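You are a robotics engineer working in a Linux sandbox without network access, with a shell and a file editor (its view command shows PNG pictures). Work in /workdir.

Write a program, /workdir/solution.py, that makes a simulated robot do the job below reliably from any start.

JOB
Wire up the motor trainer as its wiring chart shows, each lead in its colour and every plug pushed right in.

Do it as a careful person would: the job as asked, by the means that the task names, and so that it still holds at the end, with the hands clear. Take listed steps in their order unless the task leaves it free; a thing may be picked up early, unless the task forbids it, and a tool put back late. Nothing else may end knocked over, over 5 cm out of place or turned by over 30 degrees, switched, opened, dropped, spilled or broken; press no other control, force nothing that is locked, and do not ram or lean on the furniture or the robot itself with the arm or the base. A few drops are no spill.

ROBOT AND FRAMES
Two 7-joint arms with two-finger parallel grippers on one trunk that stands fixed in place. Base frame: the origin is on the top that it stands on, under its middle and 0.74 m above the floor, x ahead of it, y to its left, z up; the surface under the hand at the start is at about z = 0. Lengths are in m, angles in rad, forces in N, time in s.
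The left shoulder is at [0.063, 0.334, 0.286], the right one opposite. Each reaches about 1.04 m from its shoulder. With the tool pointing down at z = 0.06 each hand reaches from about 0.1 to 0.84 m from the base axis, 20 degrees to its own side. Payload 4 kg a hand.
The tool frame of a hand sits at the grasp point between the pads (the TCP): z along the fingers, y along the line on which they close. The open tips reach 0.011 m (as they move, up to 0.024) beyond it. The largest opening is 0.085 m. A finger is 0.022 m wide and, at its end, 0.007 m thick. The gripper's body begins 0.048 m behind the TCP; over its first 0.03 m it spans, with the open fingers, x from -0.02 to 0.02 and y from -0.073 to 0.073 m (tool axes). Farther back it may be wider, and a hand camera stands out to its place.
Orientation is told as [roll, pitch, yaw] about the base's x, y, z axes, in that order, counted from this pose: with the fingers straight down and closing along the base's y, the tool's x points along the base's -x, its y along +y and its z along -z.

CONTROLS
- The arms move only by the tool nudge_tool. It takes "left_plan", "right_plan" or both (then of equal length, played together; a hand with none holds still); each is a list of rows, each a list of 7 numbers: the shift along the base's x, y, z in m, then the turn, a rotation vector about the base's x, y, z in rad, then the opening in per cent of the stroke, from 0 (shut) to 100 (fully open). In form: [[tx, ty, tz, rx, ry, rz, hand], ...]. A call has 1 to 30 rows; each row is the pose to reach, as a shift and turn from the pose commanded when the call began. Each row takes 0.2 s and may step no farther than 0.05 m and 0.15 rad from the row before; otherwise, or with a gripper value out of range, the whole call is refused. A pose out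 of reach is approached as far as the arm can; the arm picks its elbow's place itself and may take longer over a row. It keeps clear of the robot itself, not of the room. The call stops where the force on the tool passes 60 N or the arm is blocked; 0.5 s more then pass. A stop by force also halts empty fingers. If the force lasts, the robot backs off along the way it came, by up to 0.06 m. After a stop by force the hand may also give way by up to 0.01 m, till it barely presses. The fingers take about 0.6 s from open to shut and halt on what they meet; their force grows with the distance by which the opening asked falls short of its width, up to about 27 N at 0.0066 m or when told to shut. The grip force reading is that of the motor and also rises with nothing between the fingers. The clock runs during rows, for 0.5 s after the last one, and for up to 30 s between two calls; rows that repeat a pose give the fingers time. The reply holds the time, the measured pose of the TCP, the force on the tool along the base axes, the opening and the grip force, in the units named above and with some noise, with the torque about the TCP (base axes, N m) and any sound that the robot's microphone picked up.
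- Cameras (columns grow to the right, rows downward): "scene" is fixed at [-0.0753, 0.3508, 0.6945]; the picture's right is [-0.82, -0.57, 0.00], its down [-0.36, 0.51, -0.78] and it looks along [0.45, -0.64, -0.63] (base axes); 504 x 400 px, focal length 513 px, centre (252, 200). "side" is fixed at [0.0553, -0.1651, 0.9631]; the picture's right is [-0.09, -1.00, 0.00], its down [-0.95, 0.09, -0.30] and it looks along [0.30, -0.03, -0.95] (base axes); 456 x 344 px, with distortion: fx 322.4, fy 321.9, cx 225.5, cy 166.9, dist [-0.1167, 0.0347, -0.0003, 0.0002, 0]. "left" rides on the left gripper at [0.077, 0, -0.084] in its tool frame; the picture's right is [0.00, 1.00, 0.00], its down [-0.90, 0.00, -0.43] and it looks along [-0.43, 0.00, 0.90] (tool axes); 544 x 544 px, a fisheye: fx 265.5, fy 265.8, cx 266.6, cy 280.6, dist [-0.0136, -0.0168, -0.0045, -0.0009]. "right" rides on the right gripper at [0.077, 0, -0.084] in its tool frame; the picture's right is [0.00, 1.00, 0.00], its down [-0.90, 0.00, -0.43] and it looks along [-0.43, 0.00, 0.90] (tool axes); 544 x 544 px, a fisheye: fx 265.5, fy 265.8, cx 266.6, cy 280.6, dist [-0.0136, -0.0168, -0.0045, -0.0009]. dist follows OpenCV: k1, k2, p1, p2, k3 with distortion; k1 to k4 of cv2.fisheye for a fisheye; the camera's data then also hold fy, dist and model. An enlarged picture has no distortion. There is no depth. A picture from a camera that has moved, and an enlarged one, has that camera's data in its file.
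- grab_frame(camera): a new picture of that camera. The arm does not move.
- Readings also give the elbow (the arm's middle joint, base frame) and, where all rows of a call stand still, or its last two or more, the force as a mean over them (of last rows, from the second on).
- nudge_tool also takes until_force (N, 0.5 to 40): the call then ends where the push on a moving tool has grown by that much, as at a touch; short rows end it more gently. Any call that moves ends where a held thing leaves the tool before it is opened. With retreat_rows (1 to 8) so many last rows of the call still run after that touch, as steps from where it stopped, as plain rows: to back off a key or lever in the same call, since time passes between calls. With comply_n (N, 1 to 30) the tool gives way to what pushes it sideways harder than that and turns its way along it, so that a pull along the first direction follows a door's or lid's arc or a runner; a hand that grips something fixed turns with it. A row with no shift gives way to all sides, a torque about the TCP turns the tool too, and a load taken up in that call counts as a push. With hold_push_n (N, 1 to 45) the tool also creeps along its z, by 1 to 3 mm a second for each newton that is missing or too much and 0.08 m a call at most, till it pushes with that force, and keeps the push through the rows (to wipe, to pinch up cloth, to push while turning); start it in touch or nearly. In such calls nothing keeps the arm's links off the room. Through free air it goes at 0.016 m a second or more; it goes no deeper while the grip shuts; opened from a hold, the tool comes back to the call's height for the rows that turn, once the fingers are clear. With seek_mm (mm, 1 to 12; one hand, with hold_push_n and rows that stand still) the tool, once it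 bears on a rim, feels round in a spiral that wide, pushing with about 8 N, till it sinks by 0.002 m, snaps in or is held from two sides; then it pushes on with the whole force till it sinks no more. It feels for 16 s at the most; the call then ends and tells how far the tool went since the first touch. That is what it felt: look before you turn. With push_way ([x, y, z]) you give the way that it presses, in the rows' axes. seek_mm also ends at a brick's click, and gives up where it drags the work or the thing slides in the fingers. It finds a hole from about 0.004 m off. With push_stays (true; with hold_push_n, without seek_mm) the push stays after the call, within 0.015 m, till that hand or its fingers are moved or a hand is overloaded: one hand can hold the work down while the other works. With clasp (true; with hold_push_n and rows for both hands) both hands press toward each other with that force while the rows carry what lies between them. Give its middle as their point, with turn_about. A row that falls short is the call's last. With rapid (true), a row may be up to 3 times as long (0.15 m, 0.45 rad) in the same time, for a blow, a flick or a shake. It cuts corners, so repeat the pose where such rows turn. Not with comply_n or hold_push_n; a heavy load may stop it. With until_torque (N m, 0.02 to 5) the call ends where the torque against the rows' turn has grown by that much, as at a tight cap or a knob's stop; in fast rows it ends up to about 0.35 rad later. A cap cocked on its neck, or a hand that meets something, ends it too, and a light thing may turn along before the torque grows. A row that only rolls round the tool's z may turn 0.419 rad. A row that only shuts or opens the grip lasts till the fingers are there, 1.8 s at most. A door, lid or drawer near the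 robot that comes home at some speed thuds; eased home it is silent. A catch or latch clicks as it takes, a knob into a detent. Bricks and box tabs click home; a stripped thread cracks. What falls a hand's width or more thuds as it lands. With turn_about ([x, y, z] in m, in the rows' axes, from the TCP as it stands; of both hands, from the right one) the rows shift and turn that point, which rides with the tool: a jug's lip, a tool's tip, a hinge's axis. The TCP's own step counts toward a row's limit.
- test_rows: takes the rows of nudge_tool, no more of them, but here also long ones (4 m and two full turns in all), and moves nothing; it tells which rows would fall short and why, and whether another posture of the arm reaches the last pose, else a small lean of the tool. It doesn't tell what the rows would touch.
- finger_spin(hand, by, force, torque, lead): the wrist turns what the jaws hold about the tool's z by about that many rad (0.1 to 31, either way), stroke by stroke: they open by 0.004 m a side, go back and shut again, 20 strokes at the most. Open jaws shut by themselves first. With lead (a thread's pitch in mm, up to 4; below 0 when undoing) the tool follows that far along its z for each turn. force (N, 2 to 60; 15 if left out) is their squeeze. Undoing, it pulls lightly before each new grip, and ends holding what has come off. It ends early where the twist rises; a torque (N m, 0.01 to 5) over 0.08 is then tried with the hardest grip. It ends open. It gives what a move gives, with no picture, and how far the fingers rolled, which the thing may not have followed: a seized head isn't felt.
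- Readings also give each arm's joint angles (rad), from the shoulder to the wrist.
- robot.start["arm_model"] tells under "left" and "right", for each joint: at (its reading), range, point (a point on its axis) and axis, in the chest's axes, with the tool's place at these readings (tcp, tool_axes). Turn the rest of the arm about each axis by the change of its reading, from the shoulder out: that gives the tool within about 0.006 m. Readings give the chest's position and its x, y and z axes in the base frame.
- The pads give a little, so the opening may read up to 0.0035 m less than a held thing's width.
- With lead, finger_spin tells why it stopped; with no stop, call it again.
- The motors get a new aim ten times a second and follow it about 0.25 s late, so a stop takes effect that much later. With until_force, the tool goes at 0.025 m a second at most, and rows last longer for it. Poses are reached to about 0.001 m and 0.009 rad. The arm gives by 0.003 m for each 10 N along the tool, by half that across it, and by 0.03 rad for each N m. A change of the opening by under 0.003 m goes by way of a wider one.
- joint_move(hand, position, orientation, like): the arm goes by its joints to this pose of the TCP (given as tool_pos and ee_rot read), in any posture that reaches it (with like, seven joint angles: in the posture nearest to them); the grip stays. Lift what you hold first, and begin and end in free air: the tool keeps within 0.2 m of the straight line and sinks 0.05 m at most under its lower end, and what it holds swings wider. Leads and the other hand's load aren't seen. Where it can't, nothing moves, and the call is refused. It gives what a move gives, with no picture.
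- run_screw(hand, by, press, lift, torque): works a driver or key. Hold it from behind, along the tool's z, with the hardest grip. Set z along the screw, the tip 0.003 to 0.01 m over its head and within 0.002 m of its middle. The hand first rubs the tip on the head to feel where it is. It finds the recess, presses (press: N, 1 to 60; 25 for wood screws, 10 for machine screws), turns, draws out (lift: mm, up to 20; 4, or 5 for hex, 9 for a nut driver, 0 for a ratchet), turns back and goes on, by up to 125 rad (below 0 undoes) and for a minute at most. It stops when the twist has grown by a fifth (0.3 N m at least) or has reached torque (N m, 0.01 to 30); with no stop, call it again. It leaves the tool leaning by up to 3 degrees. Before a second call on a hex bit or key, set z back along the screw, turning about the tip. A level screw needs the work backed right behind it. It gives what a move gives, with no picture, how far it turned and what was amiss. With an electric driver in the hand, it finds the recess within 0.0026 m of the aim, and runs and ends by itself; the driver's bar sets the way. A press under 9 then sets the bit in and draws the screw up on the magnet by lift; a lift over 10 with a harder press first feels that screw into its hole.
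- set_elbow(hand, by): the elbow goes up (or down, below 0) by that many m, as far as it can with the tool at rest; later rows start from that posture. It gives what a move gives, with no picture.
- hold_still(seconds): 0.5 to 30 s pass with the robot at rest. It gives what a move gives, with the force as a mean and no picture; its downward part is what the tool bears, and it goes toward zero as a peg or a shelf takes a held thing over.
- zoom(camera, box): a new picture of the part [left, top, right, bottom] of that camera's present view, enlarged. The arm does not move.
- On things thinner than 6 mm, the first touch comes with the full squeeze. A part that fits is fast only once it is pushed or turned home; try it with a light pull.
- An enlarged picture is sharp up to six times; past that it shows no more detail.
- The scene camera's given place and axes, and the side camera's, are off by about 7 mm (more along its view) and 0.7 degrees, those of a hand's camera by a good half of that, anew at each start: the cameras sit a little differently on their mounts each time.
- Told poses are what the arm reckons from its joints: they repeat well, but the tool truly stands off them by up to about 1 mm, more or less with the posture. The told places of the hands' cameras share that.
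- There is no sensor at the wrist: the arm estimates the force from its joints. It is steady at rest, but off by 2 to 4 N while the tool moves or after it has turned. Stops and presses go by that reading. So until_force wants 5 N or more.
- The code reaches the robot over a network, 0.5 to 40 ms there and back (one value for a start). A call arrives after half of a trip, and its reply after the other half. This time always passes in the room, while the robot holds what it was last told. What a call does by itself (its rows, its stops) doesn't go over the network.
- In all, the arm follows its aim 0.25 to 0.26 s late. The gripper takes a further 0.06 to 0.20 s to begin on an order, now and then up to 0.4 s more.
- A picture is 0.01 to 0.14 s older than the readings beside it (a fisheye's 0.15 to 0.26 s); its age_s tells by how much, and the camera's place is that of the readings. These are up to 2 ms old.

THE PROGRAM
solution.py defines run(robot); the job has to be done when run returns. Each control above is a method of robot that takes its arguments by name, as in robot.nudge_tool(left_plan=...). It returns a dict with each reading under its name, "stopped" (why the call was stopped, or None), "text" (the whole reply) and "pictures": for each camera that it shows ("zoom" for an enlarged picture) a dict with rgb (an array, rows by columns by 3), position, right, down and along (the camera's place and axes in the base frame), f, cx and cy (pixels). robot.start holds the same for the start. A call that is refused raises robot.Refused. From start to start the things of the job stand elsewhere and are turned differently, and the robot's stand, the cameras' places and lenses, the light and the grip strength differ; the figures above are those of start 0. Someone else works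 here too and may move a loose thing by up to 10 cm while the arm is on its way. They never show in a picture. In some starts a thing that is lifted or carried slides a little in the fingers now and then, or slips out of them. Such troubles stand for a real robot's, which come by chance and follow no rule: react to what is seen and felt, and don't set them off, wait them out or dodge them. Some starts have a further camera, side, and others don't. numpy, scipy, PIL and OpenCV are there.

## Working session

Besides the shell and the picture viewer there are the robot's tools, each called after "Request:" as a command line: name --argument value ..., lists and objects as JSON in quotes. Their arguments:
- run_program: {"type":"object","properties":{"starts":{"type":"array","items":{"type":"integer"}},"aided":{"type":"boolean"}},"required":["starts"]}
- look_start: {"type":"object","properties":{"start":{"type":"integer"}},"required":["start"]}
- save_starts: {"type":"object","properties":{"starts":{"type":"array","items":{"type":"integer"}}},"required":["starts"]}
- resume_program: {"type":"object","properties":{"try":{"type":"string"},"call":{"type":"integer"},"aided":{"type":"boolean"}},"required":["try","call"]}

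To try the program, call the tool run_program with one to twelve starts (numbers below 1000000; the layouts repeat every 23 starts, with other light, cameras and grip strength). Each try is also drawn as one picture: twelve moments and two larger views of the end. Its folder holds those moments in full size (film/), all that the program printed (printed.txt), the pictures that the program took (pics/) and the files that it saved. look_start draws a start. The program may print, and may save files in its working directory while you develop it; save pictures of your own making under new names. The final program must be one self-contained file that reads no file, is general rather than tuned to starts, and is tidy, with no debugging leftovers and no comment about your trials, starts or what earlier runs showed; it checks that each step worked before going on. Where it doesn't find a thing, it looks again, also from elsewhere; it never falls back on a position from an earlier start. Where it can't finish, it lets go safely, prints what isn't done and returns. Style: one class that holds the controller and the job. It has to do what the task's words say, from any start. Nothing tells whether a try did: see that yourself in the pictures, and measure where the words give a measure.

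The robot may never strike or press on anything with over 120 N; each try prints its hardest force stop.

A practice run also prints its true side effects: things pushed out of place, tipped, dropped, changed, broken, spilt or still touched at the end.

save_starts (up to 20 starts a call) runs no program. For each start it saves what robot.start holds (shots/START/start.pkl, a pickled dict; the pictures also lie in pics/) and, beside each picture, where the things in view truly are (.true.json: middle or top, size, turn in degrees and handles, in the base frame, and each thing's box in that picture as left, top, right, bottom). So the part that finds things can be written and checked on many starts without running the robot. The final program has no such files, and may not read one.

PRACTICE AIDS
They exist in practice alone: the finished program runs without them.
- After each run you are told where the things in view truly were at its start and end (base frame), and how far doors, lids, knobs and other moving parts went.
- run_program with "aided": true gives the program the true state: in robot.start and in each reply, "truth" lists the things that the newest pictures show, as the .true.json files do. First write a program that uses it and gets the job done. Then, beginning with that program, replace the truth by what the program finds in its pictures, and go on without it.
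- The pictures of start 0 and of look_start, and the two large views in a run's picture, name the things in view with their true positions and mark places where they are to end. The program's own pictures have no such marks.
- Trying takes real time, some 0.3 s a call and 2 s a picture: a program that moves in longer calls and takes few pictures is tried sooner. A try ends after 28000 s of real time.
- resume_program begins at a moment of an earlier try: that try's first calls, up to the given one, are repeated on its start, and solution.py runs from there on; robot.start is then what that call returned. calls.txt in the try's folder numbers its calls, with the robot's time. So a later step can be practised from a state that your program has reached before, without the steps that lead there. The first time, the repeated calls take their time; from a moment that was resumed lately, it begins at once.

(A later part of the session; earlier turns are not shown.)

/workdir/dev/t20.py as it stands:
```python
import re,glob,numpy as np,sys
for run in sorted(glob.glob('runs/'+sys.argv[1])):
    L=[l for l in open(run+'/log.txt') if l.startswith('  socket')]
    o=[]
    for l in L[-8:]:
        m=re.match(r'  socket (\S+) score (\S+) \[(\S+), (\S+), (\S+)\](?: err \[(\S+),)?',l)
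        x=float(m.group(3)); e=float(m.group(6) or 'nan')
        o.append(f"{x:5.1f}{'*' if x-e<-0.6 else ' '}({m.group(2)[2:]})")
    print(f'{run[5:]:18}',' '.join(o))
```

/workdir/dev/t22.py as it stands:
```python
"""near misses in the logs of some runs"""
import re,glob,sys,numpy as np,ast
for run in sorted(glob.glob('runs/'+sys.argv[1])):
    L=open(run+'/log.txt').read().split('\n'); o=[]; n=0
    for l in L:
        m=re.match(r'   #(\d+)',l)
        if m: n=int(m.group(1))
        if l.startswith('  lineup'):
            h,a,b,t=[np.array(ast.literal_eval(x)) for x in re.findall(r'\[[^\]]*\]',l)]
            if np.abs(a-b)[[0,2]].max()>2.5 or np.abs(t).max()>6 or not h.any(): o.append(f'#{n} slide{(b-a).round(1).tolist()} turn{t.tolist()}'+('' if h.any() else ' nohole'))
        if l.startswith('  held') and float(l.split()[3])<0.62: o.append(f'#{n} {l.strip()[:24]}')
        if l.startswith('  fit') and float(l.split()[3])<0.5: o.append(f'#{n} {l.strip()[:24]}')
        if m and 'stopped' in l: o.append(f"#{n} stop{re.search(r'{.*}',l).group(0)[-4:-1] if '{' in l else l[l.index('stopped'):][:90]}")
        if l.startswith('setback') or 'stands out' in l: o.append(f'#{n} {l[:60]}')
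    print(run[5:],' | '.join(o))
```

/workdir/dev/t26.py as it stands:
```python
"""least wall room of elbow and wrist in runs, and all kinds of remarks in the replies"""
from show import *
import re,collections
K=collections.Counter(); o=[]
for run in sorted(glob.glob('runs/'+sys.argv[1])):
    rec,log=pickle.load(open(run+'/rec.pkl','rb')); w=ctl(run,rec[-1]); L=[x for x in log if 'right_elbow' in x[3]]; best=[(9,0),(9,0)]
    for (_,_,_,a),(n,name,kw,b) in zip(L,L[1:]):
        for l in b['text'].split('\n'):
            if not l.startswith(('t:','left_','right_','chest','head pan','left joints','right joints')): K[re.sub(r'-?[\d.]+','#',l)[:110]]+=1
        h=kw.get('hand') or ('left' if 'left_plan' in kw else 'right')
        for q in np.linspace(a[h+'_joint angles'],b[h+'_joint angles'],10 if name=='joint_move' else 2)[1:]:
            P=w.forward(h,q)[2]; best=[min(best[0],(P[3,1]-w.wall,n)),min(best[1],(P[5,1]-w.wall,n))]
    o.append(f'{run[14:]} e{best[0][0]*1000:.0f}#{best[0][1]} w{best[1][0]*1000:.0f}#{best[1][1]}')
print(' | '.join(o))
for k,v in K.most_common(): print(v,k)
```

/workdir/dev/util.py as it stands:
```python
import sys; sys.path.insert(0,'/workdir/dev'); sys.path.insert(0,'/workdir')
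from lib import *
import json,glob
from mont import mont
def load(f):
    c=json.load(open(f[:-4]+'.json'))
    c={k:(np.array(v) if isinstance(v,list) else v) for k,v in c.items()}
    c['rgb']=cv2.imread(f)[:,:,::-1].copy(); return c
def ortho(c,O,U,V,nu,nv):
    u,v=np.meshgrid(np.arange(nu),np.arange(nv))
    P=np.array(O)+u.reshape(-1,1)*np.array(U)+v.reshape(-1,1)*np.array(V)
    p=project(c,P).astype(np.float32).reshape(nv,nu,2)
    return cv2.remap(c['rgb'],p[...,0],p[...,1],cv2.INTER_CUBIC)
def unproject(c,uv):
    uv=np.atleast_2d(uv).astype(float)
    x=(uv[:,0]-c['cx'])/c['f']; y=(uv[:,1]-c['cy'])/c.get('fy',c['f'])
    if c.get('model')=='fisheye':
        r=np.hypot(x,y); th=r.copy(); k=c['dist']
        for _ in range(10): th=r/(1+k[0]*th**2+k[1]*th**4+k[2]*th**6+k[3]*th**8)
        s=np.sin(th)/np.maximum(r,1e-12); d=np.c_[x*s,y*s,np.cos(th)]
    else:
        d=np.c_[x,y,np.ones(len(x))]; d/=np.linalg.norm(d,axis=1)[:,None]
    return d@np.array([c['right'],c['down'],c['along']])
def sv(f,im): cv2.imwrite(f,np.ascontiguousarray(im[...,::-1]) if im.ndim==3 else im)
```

```bash
cd /workdir; python dev/t22.py '023_*' 2>&1 | cut -c1-420; python dev/t26.py '023_*' 2>&1 | tail -8; python dev/t20.py '023_*' 2>&1 | tail -12
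```

```text
023_start15967 #224 fit2 black score 0.36 [- | #237 setback: the black plug had to be set aside first
023_start181706 #230 setback: the red plug had to be set aside first
023_start274988 
023_start298529 #155 setback: the fingers don't hold the black plug alone | #236 stop: 7 | #239 stop: 6 | #240 stop: 6 | #240 setback: the fingers met something beside the plug | #272 stop: 6 | #277 held black score 0.56
023_start373243 
023_start417833 
023_start569597 #226 slide[-2.5, 0.8, -0.4] turn[-0.0, -0.6, -0.2]
023_start684861 #200 stop: 6 | #201 stop: 6 | #202 stop: 6 | #202 setback: the fingers met something beside the plug | #276 the blue plug stands out of M1
023_start72737 #182 slide[1.1, 0.0, 3.9] turn[0.0, 4.6, 0.0]
023_start824015 #182 held black score 0.58 | #182 slide[0.4, 0.9, 5.0] turn[0.0, 3.4, -0.0]
023_start874313 #180 held black score 0.58
023_start942434 
15967 e92#28 w129#3 | 181706 e105#42 w138#42 | 274988 e154#42 w102#222 | 298529 e94#28 w136#3 | 373243 e98#28 w126#3 | 417833 e93#28 w128#42 | 569597 e145#34 w171#217 | 684861 e97#28 w135#3 | 72737 e94#42 w124#3 | 824015 e98#252 w102#224 | 874313 e92#28 w123#3 | 942434 e93#28 w128#3
96 heard: snap
6 stopped in row # (left hand): the force on the tool changed by as much as was asked; the commanded pose now li
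1 stopped in row # (right hand): the force on the tool changed by as much as was asked; the commanded pose now l
023_start15967       1.2 (67)   1.1 (97)   1.0 (98)   0.9 (93)   0.2 (87)   0.3 (97)   0.2 (66)   0.2 (80)
023_start181706      0.7 (77)   0.6 (96)   0.5 (97)   0.5 (96)   0.9 (88)   1.0 (72)   0.9 (97)   1.0 (92)
023_start274988      1.1 (94)   1.2 (98)   1.2 (97)   1.1 (93)   0.8 (90)   0.8 (96)   0.8 (96)   0.6 (97)
023_start298529      0.7 (69)   0.7 (86)   0.7 (97)   0.8 (50)   0.7 (89)   0.7 (97)   0.7 (96)   0.7 (90)
023_start373243      0.4 (92)   0.6 (84)   0.7 (97)   0.6 (96)   0.7 (89)   1.1 (79)   1.0 (94)   1.0 (96)
023_start417833      0.7 (92)   0.7 (89)   0.8 (97)   0.7 (94)   0.5 (87)   0.4 (82)   0.4 (94)   0.4 (95)
023_start569597      0.7 (92)   0.8 (97)   0.8 (98)   0.7 (94)   0.5 (91)   0.6 (92)   0.7 (94)   0.6 (90)
023_start684861      0.4 (96)   0.4 (95)   0.5 (97)   0.5 (96)   0.8 (88)   0.8 (87)   0.8 (93)   0.7 (96)
023_start72737       0.7 (93)   0.7 (59)   0.8 (95)   0.9 (96)   1.3 (87)   1.4 (94)   1.5 (85)   1.6 (89)
023_start824015      0.8 (95)   1.1 (95)   1.1 (97)   1.1 (95)   1.0 (87)   1.0 (80)   1.1 (98)   0.8 (97)
023_start874313      0.8 (90)   1.1 (97)   1.5 (97)   1.6 (93)   0.8 (85)   0.9 (76)   0.9 (95)   1.0 (83)
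023_start942434      0.7 (90)   0.8 (70)   0.8 (97)   0.8 (94)   0.3 (83)   0.3 (81)   0.4 (92)   0.4 (81)
```

```bash
cd /workdir; grep -v '^  found' runs/023_start298529/log.txt | grep -v 'zoom$' | grep -v 'grab_frame$' | awk '/MOVE black/{f=1} f' | sed -e 's/ q (.*//' -e "s/('q'.*])//" | cut -c1-190 | grep -v ' joint ' | head -120
```

```text
MOVE black [-47.0, 165.0] yaw 30 -> GND hind 1.17 cost 0.07 ('left', -0.004, 0.0, False, None) 0.7s
   #145 nudge l t=234.3 [0.4248, 0.0695, 0.1652] [-0.002, 0.002, -0.006] F [1.4, 1.2, 0.1] w 0.02   
   #148 nudge l t=238.1 [0.375, 0.1444, 0.1393] [-0.002, 0.002, -0.006] F [2.5, 1.5, -0.1] w 0.02   
  fit1 black score 1.00 [-49.0, 164.3, 4.5] 
  fit2 black score 0.88 [-49.0, 164.3, 7.3] 
  WAY 0.58 ('left', -0.001, 0.0, False, None) landing [8.0, 0.0]
   #151 nudge l t=243.2 [0.3528, 0.0725, 0.0733] [0.003, 0.003, 0.569] F [2.1, 2.7, 1.0] w 0.02   
   #152 nudge l t=245.5 [0.3528, 0.0724, 0.0284] [0.003, 0.003, 0.569] F [0.0, -1.9, -0.2] w 0.02 {'until_force': 6}  
   #153 nudge l t=246.4 [0.3458, 0.068, 0.0283] [0.002, 0.003, 0.569] F [1.0, 2.1, -0.2] w 0.02 {'until_force': 7}  
   #154 nudge l t=252.1 [0.3454, 0.0677, 0.0285] [0.002, 0.003, 0.569] F [0.6, 1.6, 0.1] w 0.0147   
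   #155 nudge l t=253.4 [0.3454, 0.0677, 0.0285] [0.002, 0.003, 0.569] F [0.6, 1.2, -1.3] w 0.0195   
setback: the fingers don't hold the black plug alone
   #156 nudge l t=254.7 [0.3456, 0.0681, 0.1404] [0.0, 0.004, 0.569] F [-0.6, 1.7, -1.8] w 0.0195   
   #158 nudge l t=257.8 [0.4321, -0.0028, 0.1646] [0.0, 0.003, 0.0] F [-1.0, 0.9, -0.8] w 0.0195   
  socket 12V score 0.00 [-0.0, 0.1, 0.0] 
  socket 0V score 0.00 [0.0, -0.0, 0.0] 
  socket V+ score 0.97 [0.9, 0.6, 0.1] 
  socket GND score 0.00 [-0.0, -0.0, 0.0] 
   #164 nudge l t=262.5 [0.432, -0.1681, 0.1648] [-0.003, 0.003, -0.002] F [0.0, -0.2, -1.8] w 0.0195   
  socket A score 0.86 [1.0, 0.9, 0.7] 
  socket B score 0.80 [1.2, 1.2, 0.1] 
  socket M1 score 0.98 [1.2, 0.6, 0.0] 
  socket M2 score 0.00 [-0.0, -0.1, 0.0] 
   #170 nudge l t=266.1 [0.3217, -0.0957, 0.2346] [0.0, -0.003, -0.002] F [-0.3, -0.2, -2.8] w 0.0195   
MOVE yellow [-98.0, -198.0] yaw -68 -> M2 hind 0.43 cost 0.93 ('left', -0.004, -0.15, False, None) 0.6s
   #175 nudge l t=272.5 [0.3603, -0.25, 0.1651] [0.0, -0.005, 0.6] F [0.0, 3.7, 0.3] w 0.0195   
   #178 nudge l t=275.8 [0.2792, -0.2874, 0.1403] [0.0, 0.0, 0.601] F [-1.3, 1.3, -1.5] w 0.0195   
  fit1 yellow score 1.00 [-99.3, -194.0, 5.4] 
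  fit2 yellow score 0.99 [-99.3, -194.1, 10.1] 
  WAY 0.81 ('left', -0.004, 0.0, False, None) landing [0.0, 0.0]
   #181 nudge l t=283.3 [0.2938, -0.2863, 0.0715] [0.002, 0.0, -1.093] F [0.4, 0.3, -0.8] w 0.0195   
   #182 nudge l t=285.6 [0.294, -0.2862, 0.0266] [0.002, 0.0, -1.093] F [0.9, 1.1, -0.3] w 0.0195 {'until_force': 6}  
   #183 nudge l t=286.7 [0.294, -0.2861, 0.0264] [0.002, 0.0, -1.093] F [-0.3, 0.8, -0.5] w 0.0128   
  exit [0.0, 0.0]
   #184 nudge l t=291.0 [0.3504, -0.2308, 0.0519] [0.003, 0.037, -0.002] F [-0.3, -0.1, -1.4] w 0.0128   
   #185 nudge l t=292.1 [0.3507, -0.2308, 0.0523] [0.003, 0.037, -0.002] F [-0.2, 0.0, -1.5] w 0.0128   
  held yellow score 0.88 
   #187 nudge l t=293.4 [0.3489, -0.23, 0.0557] [0.0, -0.026, -0.002] F [-0.8, -0.1, -1.3] w 0.0128   
  held yellow score 0.88 
  lineup hole [0.0, 0.4, 1.1] grip [-4.1, -0.0, 16.3] -> [-4.7, 0.2, 18.8] turn [0.0, 3.3, 0.1]
   #189 nudge l t=294.5 [0.3574, -0.2303, 0.0552] [-0.003, -0.018, -0.002] F [-0.3, 1.9, -1.5] w 0.0128   
   #190 nudge l t=296.8 [0.3758, -0.2306, 0.0557] [0.002, -0.009, -0.003] F [-10.0, 3.1, 1.5] w 0.0125 {'until_force': 16}  ['heard: snap']
   #191 nudge l t=297.9 [0.376, -0.2307, 0.0558] [0.005, 0.0, -0.005] F [-16.8, 3.9, 4.9] w 0.0128   
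  depth 13.9
   #192 nudge l t=299.2 [0.3757, -0.2306, 0.0555] [0.0, -0.012, -0.002] F [-4.6, 0.6, -0.2] w 0.0128   
   #193 nudge l t=300.9 [0.3757, -0.2306, 0.0555] [0.0, -0.012, -0.002] F [-2.0, -2.7, 0.7] w 0.0203   
   #194 nudge l t=302.0 [0.3754, -0.23, 0.1408] [0.0, -0.021, -0.002] F [-0.2, -2.8, -0.8] w 0.0203   
the yellow plug snapped into M2
   #196 nudge l t=305.1 [0.3218, -0.0954, 0.2353] [-0.002, 0.0, 0.002] F [0.4, -1.4, 1.4] w 0.0203   
MOVE red [-74.0, 141.0] yaw 37 -> 12V hind 1.48 cost 0.07 ('left', -0.004, 0.0, False, None) 0.1s
   #201 nudge l t=309.0 [0.3978, 0.0453, 0.1647] [-0.002, 0.0, 0.002] F [-0.8, -1.3, 0.5] w 0.0203   
   #204 nudge l t=313.1 [0.3462, 0.1175, 0.1421] [-0.002, 0.0, 0.002] F [-0.5, -3.0, -0.5] w 0.0203   
  fit1 red score 1.00 [-76.1, 138.2, 7.0] 
  fit2 red score 1.00 [-76.2, 138.1, 6.8] 
  WAY 0.43 ('left', -0.004, 0.0, False, None) landing [-0.0, -5.0]
   #207 nudge l t=318.3 [0.3189, 0.0367, 0.0731] [0.002, 0.001, 0.593] F [-0.6, -0.9, 2.6] w 0.0   
   #208 nudge l t=320.2 [0.3189, 0.0361, 0.0401] [0.002, 0.001, 0.593] F [0.0, 2.1, -1.8] w 0.0 {'until_force': 6}  
   #209 nudge l t=321.1 [0.3161, 0.0404, 0.0407] [0.0, 0.001, 0.593] F [0.2, -2.5, 0.7] w 0.0 {'until_force': 7}  
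   #210 nudge l t=322.4 [0.3162, 0.0405, 0.0407] [0.0, 0.001, 0.593] F [-0.6, -2.6, 1.9] w 0.02   
   #211 nudge l t=323.5 [0.3163, 0.0398, 0.0286] [0.002, 0.002, 0.592] F [-0.4, 1.9, -0.7] w 0.02 {'until_force': 6}  
   #212 nudge l t=324.8 [0.3163, 0.0398, 0.0289] [0.002, 0.002, 0.592] F [1.0, 0.7, -0.8] w 0.0125   
  exit [0.0, -8.0]
   #213 nudge l t=328.1 [0.3503, 0.0591, 0.0589] [-0.002, 0.002, 0.001] F [1.7, 0.7, -2.2] w 0.012   
   #214 nudge l t=329.2 [0.3502, 0.0591, 0.0588] [-0.002, 0.002, 0.003] F [0.9, 0.1, -1.3] w 0.012   
  held red score 0.87 
  lineup hole [0.0, 0.5, 0.3] grip [-4.0, 0.0, 22.9] -> [-3.9, 0.4, 22.2] turn [-0.0, -0.2, 0.2]
   #216 nudge l t=330.3 [0.3584, 0.0596, 0.0588] [-0.002, 0.002, 0.003] F [0.8, -0.5, -3.0] w 0.012   
   #217 nudge l t=332.6 [0.3771, 0.0596, 0.0588] [0.002, 0.012, 0.0] F [-13.3, 1.1, 5.7] w 0.012 {'until_force': 16}  ['heard: snap']
   #218 nudge l t=333.7 [0.3774, 0.0596, 0.0589] [0.003, 0.021, -0.005] F [-20.1, 0.5, 6.8] w 0.012   
  depth 14.3
   #219 nudge l t=335.0 [0.3771, 0.0595, 0.0585] [0.0, 0.005, 0.002] F [-4.3, 0.9, 1.9] w 0.012   
   #220 nudge l t=336.1 [0.3782, 0.0598, 0.0583] [0.0, 0.005, 0.002] F [-0.6, 0.7, 0.3] w 0.02   
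   #221 nudge l t=337.4 [0.3785, 0.0593, 0.1401] [-0.002, 0.005, 0.002] F [0.7, 1.0, 1.7] w 0.02   
the red plug snapped into 12V
   #223 nudge l t=340.1 [0.322, -0.0957, 0.2349] [0.002, -0.001, 0.004] F [0.9, -0.9, -1.8] w 0.02   
MOVE black [-47.0, 159.0] yaw 30 -> GND hind 0.86 cost 0.81 ('left', -0.013, 0.0, False, None) 0.1s
   #228 nudge l t=343.7 [0.4247, 0.0632, 0.1643] [0.002, -0.001, 0.004] F [0.6, 1.5, 0.1] w 0.02   
   #231 nudge l t=347.6 [0.3751, 0.1392, 0.1396] [0.002, -0.001, 0.004] F [0.9, 2.4, 2.2] w 0.02   
  fit1 black score 0.86 [-47.0, 160.4, 4.9] 
  fit2 black score 0.82 [-47.0, 160.2, 7.9] 
  WAY 1.32 ('left', -0.013, 0.0, False, None) landing [-0.0, 28.0]
   #234 nudge l t=352.6 [0.3221, 0.081, 0.073] [-0.003, 0.002, 0.591] F [-2.1, 1.0, 0.8] w 0.0   
   #235 nudge l t=354.5 [0.3221, 0.0811, 0.0399] [-0.002, 0.003, 0.591] F [2.8, -0.2, 0.0] w 0.0 {'until_force': 6}  
   #236 nudge l t=356.5 [0.3336, 0.0606, 0.04] [0.007, 0.005, 0.59] F [-4.1, 4.0, -1.1] w 0.0 {'until_force': 7}  ["stopped in row 6 (left hand): the force on the tool changed by as much as 
   #237 nudge l t=357.4 [0.3358, 0.0588, 0.04] [0.0, 0.0, 0.585] F [-3.8, 1.2, 0.9] w 0.0 {'until_force': 7}  
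   #238 nudge l t=360.0 [0.3312, 0.0621, 0.0394] [0.007, 0.002, 0.585] F [-4.8, 1.8, 1.5] w 0.0195   
   #239 nudge l t=361.1 [0.3333, 0.0604, 0.0362] [0.002, -0.002, 0.581] F [-2.7, 2.6, 1.4] w 0.02 {'until_force': 6}  ["stopped in row 3 (left hand): the force on the tool changed by as much
   #240 nudge l t=362.1 [0.3331, 0.0603, 0.0358] [0.001, -0.002, 0.583] F [-1.8, 1.8, 1.0] w 0.02 {'until_force': 6}  ["stopped in row 2 (left hand): the force on the tool changed by as much
setback: the fingers met something beside the plug
   #241 nudge l t=363.4 [0.3357, 0.0589, 0.1406] [-0.002, -0.004, 0.583] F [-0.2, 1.3, 1.2] w 0.02   
   #243 nudge l t=366.7 [0.4323, -0.0027, 0.1649] [0.002, 0.0, 0.002] F [-0.6, -0.8, -0.9] w 0.02   
  socket 12V score 0.74 [0.0, 0.6, 0.2] 
  socket 0V score 0.00 [0.0, -0.0, 0.0] 
  socket V+ score 0.97 [0.7, 0.7, 0.0] 
  socket GND score 0.00 [0.0, 0.1, -0.0] 
   #249 nudge l t=371.4 [0.4316, -0.1679, 0.1648] [-0.003, -0.002, 0.0] F [0.5, -0.1, -0.7] w 0.02   
  socket A score 0.87 [0.9, 0.8, 0.7] 
  socket B score 0.84 [1.1, 1.3, 0.2] 
  socket M1 score 0.96 [1.0, 0.7, -0.0] 
  socket M2 score 0.92 [1.0, 0.5, 0.1] 
   #255 nudge l t=374.7 [0.322, -0.0956, 0.235] [-0.003, -0.002, 0.0] F [1.7, -0.8, 0.2] w 0.02   
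MOVE black [-65.0, 150.0] yaw -143 -> GND hind 0.84 cost 0.96 ('right', -0.004, 0.0, False, None) 0.5s
   #262 nudge r t=384.1 [0.4073, 0.0535, 0.1655] [-0.002, -0.002, 0.0] F [-2.0, -0.4, 0.1] w 0.02   
   #265 nudge r t=387.6 [0.3749, 0.1422, 0.1407] [-0.002, -0.002, -0.001] F [-0.7, -0.8, 0.2] w 0.02   
  fit1 black score 0.99 [-47.7, 162.1, 4.4] 
  fit2 black score 0.97 [-48.0, 161.8, 6.7] 
  WAY 1.65 ('right', -0.007, -0.3, False, None) landing [-0.0, 5.0]
   #268 nudge r t=392.9 [0.3192, 0.0556, 0.0751] [0.004, -0.298, 0.566] F [-1.1, -0.9, 2.4] w 0.0   
   #269 nudge r t=394.8 [0.3276, 0.0617, 0.0432] [0.004, -0.3, 0.566] F [-0.1, 0.5, -0.5] w 0.0 {'until_force': 6}  
   #270 nudge r t=395.7 [0.3303, 0.0572, 0.0428] [0.004, -0.298, 0.566] F [-1.3, 0.0, 0.5] w 0.0 {'until_force': 7}  
   #271 nudge r t=397.0 [0.3286, 0.0583, 0.0427] [0.007, -0.298, 0.567] F [-2.5, 1.3, -0.3] w 0.0195   
   #272 nudge r t=398.3 [0.33, 0.0601, 0.0344] [0.005, -0.3, 0.567] F [-1.8, 0.7, 0.7] w 0.0195 {'until_force': 6}  ["stopped in row 3 (right hand): the force on the tool changed by as much 
   #273 nudge r t=399.2 [0.3328, 0.0587, 0.0321] [-0.002, -0.297, 0.574] F [-5.6, 1.8, 3.4] w 0.02 {'until_force': 6}  
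   #274 nudge r t=400.5 [0.3334, 0.0585, 0.0329] [-0.004, -0.305, 0.569] F [-5.4, 0.7, 6.4] w 0.0112   
  exit [-0.0, 8.0]
   #275 nudge r t=405.1 [0.3408, -0.067, 0.0628] [-0.005, -0.307, 0.002] F [-1.4, 0.5, 0.5] w 0.0112   
   #276 nudge r t=406.2 [0.3402, -0.0666, 0.0628] [-0.005, -0.307, 0.002] F [-1.4, 0.1, 0.7] w 0.0112   
  held black score 0.56 
  lineup hole [0.0, 0.7, 0.9] grip [-6.1, 0.0, 30.1] -> [-7.7, 1.6, 30.5] turn [-0.3, -0.5, -1.0]
   #278 nudge r t=407.4 [0.3465, -0.0674, 0.0639] [-0.009, -0.298, -0.014] F [-1.2, 0.6, 0.0] w 0.0112   
```

```bash
cd /workdir; f(){ grep -v '^  found' $1 | grep -v 'zoom$' | grep -v 'grab_frame$' | sed -e "s/('q'.*])//" | cut -c1-150 | grep -v ' joint '; }; f runs/023_start298529/log.txt | awk '/#278 /{f=1} f' | grep -v '^  socket' | head -30; echo; grep '^  socket' runs/023_start298529/log.txt | tail -8; echo ======; f runs/023_start684861/log.txt | grep -n -E 'MOVE|WAY|socket (M1|B |M2)|setback|stands|snapped|depth|exit'
```

```text
   #278 nudge r t=407.4 [0.3465, -0.0674, 0.0639] [-0.009, -0.298, -0.014] F [-1.2, 0.6, 0.0] w 0.0112   
   #279 nudge r t=409.7 [0.364, -0.0666, 0.0628] [-0.007, -0.281, -0.012] F [-15.3, 0.9, 1.4] w 0.0112 {'until_force': 16}  ['heard: snap']
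   #280 nudge r t=410.8 [0.3671, -0.0657, 0.0631] [-0.005, -0.271, -0.008] F [-22.2, 1.0, 4.4] w 0.0109   
  depth 16.4
   #281 nudge r t=411.9 [0.3706, -0.066, 0.0657] [-0.003, -0.293, -0.018] F [-2.4, 1.4, 3.7] w 0.0   
   #282 nudge r t=413.7 [0.3706, -0.0659, 0.0652] [-0.001, -0.293, -0.019] F [-0.7, 0.2, -0.6] w 0.02   
   #283 nudge r t=414.8 [0.347, -0.0671, 0.1403] [0.0, -0.295, -0.019] F [-0.9, 1.4, -1.4] w 0.02   
the black plug snapped into GND
   #285 nudge r t=418.9 [0.3212, -0.0954, 0.2352] [-0.005, 0.002, -0.002] F [-0.9, 0.5, -1.4] w 0.02   
MOVE black [-76.0, 209.0] yaw 52 -> 0V hind 0.48 cost 0.10 ('right', -0.004, 0.0, False, None) 0.1s
   #290 nudge r t=423.1 [0.395, 0.1133, 0.1654] [0.0, 0.0, -0.003] F [0.0, 1.4, 0.6] w 0.02   
   #293 nudge r t=427.9 [0.3077, 0.1208, 0.1416] [-0.004, -0.002, -0.597] F [0.3, 0.3, -1.5] w 0.02   
  fit1 black score 1.00 [-78.4, 204.8, 6.0] 
  fit2 black score 0.95 [-78.4, 204.7, 9.3] 
  WAY 0.14 ('right', -0.004, 0.0, False, None) landing [0.0, 0.0]
   #296 nudge r t=434.8 [0.3129, 0.1067, 0.0714] [0.0, 0.003, 0.908] F [0.9, 1.0, 0.5] w 0.02   
   #297 nudge r t=437.1 [0.3123, 0.1069, 0.0257] [0.0, 0.003, 0.908] F [-0.3, -1.2, -0.2] w 0.02 {'until_force': 6}  
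   #298 nudge r t=438.4 [0.3128, 0.1071, 0.0261] [0.0, 0.003, 0.908] F [-0.2, -1.0, 0.6] w 0.0128   
  exit [0.0, 0.0]
   #299 nudge r t=442.3 [0.3493, 0.0248, 0.0563] [0.0, 0.004, 0.002] F [-1.6, 1.1, -0.7] w 0.0128   
   #300 nudge r t=443.4 [0.3491, 0.0248, 0.0559] [0.0, 0.004, 0.002] F [-2.0, 0.7, -0.7] w 0.0128   
  held black score 0.68 
  lineup hole [0.0, 0.3, 0.6] grip [-3.7, -0.0, 20.1] -> [-3.3, 0.6, 19.7] turn [-0.0, 0.1, 0.1]
   #302 nudge r t=444.8 [0.3571, 0.0247, 0.056] [0.0, 0.004, 0.002] F [-1.1, 0.2, -0.9] w 0.0128   
   #303 nudge r t=447.1 [0.3763, 0.0247, 0.0561] [-0.003, 0.014, 0.005] F [-9.2, -1.7, 2.2] w 0.0128 {'until_force': 16}  ['heard: snap']
   #304 nudge r t=448.1 [0.3767, 0.0248, 0.0557] [-0.007, 0.025, 0.007] F [-17.2, -1.7, 2.5] w 0.0125   
  depth 15.2
   #305 nudge r t=449.5 [0.3764, 0.0247, 0.0554] [-0.001, 0.01, 0.004] F [-2.1, 0.4, -3.7] w 0.0125   
   #306 nudge r t=450.6 [0.3774, 0.0248, 0.0563] [0.002, 0.002, 0.004] F [0.7, -0.1, -1.7] w 0.0203   
   #307 nudge r t=451.8 [0.3778, 0.0244, 0.1399] [0.002, 0.002, 0.002] F [1.4, -0.2, -0.3] w 0.0203   

  socket 12V score 0.69 [0.7, 1.1, 0.4] 
  socket 0V score 0.86 [0.7, 0.9, 0.2] 
  socket V+ score 0.97 [0.7, 0.5, 0.3] 
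  socket GND score 0.50 [0.8, 0.3, -0.1] 
  socket A score 0.89 [0.7, 1.1, 0.6] 
  socket B score 0.97 [0.7, 1.3, 0.1] 
  socket M1 score 0.96 [0.7, 0.7, 0.0] 
  socket M2 score 0.90 [0.7, 0.6, 0.1] 
======
23:MOVE red [-52.0, 107.0] yaw -8 -> V+ hind 0.68 cost 0.05 ('left', -0.004, 0.0, False, None) 0.1s
28:  WAY 0.03 ('left', -0.004, 0.0, False, None) landing [0.0, 0.0]
32:  exit [0.0, 0.0]
40:  depth 14.3
44:the red plug snapped into V+
46:MOVE red [-44.0, 161.0] yaw 15 -> 12V hind 0.62 cost 0.06 ('left', -0.004, 0.0, False, None) 0.1s
51:  WAY 0.05 ('left', -0.004, 0.0, False, None) landing [0.0, 0.0]
55:  exit [0.0, 0.0]
63:  depth 14.2
67:the red plug snapped into 12V
69:MOVE black [-116.0, 173.0] yaw -8 -> GND hind 1.06 cost 0.11 ('left', -0.004, 0.0, False, None) 0.1s
74:  WAY 0.07 ('left', -0.004, 0.0, False, None) landing [0.0, 0.0]
78:  exit [0.0, 0.0]
86:  depth 14.3
90:the black plug snapped into GND
92:MOVE black [-98.0, 222.0] yaw 60 -> 0V hind 0.50 cost 0.17 ('left', -0.004, 0.0, False, None) 0.1s
97:  WAY 0.18 ('left', -0.004, 0.0, False, None) landing [0.0, 0.0]
101:  exit [0.0, 0.0]
109:  depth 13.7
113:the black plug snapped into 0V
115:MOVE blue [-101.0, -55.0] yaw -8 -> M1 hind 1.32 cost 0.26 ('left', -0.004, 0.0, False, None) 0.2s
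120:  WAY 0.22 ('left', -0.004, 0.0, False, None) landing [0.0, 0.0]
124:  exit [0.0, 0.0]
132:  depth 14.2
136:the blue plug snapped into M1
138:MOVE blue [-80.0, 3.0] yaw 37 -> B hind 0.40 cost 0.11 ('left', -0.004, 0.0, False, None) 0.1s
143:  WAY 0.12 ('left', -0.004, 0.0, False, None) landing [0.0, 0.0]
147:  exit [0.0, 0.0]
155:  depth 13.9
159:the blue plug snapped into B
161:MOVE yellow [-88.0, -115.0] yaw -8 -> A hind 0.81 cost 0.20 ('left', -0.004, 0.0, False, None) 0.1s
166:  WAY 0.55 ('left', -0.004, 0.0, False, None) landing [36.0, 0.0]
171:setback: the fingers met something beside the plug
180:  socket B score 0.87 [0.7, 1.0, -0.0] 
181:  socket M1 score 0.91 [-0.5, 0.7, -0.5] 
182:  socket M2 score 0.00 [0.0, -0.0, 0.0] 
184:MOVE yellow [-88.0, -115.0] yaw -8 -> A hind 0.81 cost 0.75 ('left', -0.01, 0.0, False, None) 0.2s
189:  WAY 0.89 ('left', -0.004, 0.0, False, None) landing [20.0, -0.0]
194:  exit [0.0, 0.0]
202:  depth 14.3
206:the yellow plug snapped into A
208:MOVE yellow [-88.0, -168.0] yaw -45 -> M2 hind 0.37 cost 0.44 ('left', -0.004, 0.0, False, None) 0.1s
213:  WAY 0.44 ('left', -0.004, 0.0, False, None) landing [0.0, 0.0]
217:  exit [0.0, 0.0]
225:  depth 13.9
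229:the yellow plug snapped into M2
237:  socket B score 0.89 [0.7, 1.1, 0.0] 
238:  socket M1 score 0.89 [-0.7, 0.6, -0.6] 
239:  socket M2 score 0.96 [0.5, 0.6, 0.3] 
240:the blue plug stands out of M1
255:  socket B score 0.87 [0.8, 1.1, 0.0] 
256:  socket M1 score 0.93 [0.8, 0.6, -0.1] 
257:  socket M2 score 0.96 [0.7, 0.7, 0.3] 
```

View /workdir/runs/023_start298529/film.png

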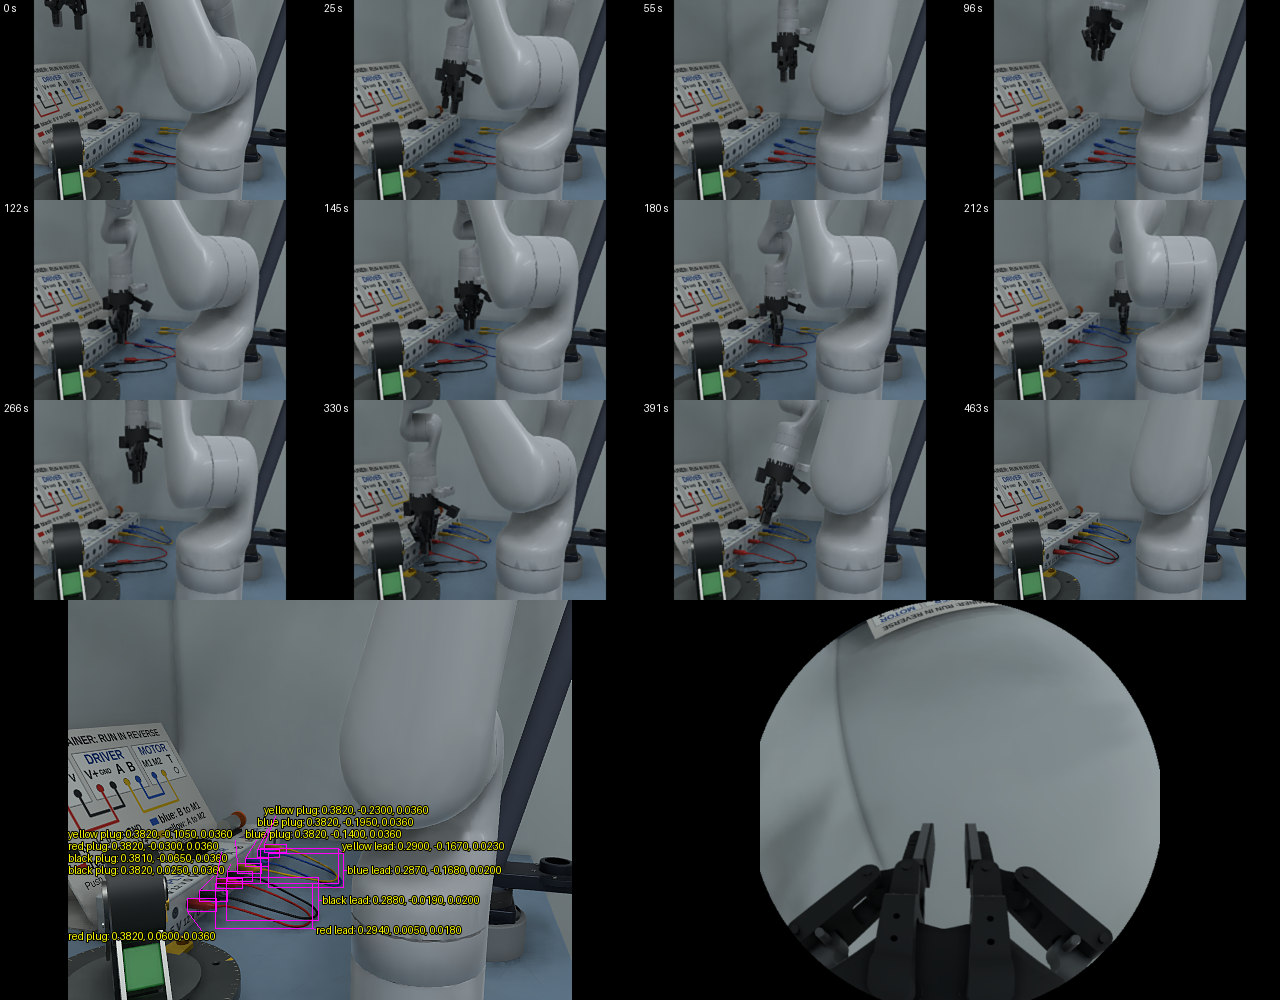

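```bash
cd /workdir; cat dev/show.py | head -70
```

```text
"""show.py RUN n1 n2 ... : montage of recorded views (by call number) with fits drawn"""
from util import *
import main as M
def fat(v):
    v=dict(v); v['rgb']=cv2.imdecode(v['rgb'],1).astype(np.float32); v['hidden']=cv2.imdecode(v['hidden'],0); v['tone']=np.log(v['rgb']+6)-v['base']; return v
def draw(v,fits=(),gain=None):
    g=gain or 160/np.percentile(v['rgb'],70)
    im=np.clip(v['rgb']*g,0,255).astype(np.uint8).copy(); im[v['hidden']>0,1]//=2
    for c,f in fits:
        p,n,m=M.plug_outline({**v},c,f)
        for u in M.project(v,c+p@f.T): cv2.circle(im,tuple(np.round(u*16).astype(int)),12,(0,255,0),-1,shift=4)
    return im[...,::-1]
def getrun(k):
    run=glob.glob(f'runs/{k}')[0] if glob.glob(f'runs/{k}') else glob.glob(f'runs/{k}*')[0]
    return (run,*pickle.load(open(run+'/rec.pkl','rb')))
def ctl(run,r=None):
    st=int(run.split('start')[1]); S=pickle.load(open(f'shots/{st if os.path.exists(f"shots/{st}") else st%23}/start.pkl','rb'))
    class R: start=S; Refused=Exception
    w=M.TrainerWiring(R); w.wiring={'12V':'red','V+':'red','0V':'black','GND':'black','B':'blue','M1':'blue','A':'yellow','M2':'yellow'}
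    if r: 
        w.hand=r['hand']; w.reading=r['reading']; w.trainer=r['trainer']; w.seated=r['seated']; w.wall=r['wall']; w.bench=r['bench']; w.mount_error=r['mount_error']; w.opening=dict.fromkeys(M.HANDS,0.02)
    return w
import os
if __name__=='__main__':
    run,rec,log=getrun(sys.argv[1])
    ims=[];lab=[]
    for n in map(int,sys.argv[2:]):
        for r in [r for r in rec if r['n']==n]:
            if r['kind']=='fit': ims.append(draw(fat(r['views'][-1]),[r['out'][1:3]])); lab.append(f"{n} fit{len(r['views'])}")
            if r['kind']=='find' and len(r['views'])>1:
                for v in r['views']: ims.append(draw(fat(v),[p[1:3] for p in r['out']])); lab.append(f"{n} find")
            if r['kind']=='clutter': ims.append(cv2.resize((r['clutter']*60+(r['clutter']>0)*15).astype(np.uint8)[...,None].repeat(3,2),(544,544),interpolation=0)); lab.append(f'{n} clutter')
    mont(ims,'v/a.png',3 if len(ims)>4 else 2,1,lab)
```

```bash
cd /workdir; grep -B1 -E '^  (socket (GND|0V)|held black)' runs/023_start298529/log.txt | grep -E '#' | tail -6; python dev/show.py 023_start298529 277 311 313 314
```

```text
   #245 zoom
   #247 zoom
   #277 zoom
   #301 zoom
   #311 zoom
   #313 zoom
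```

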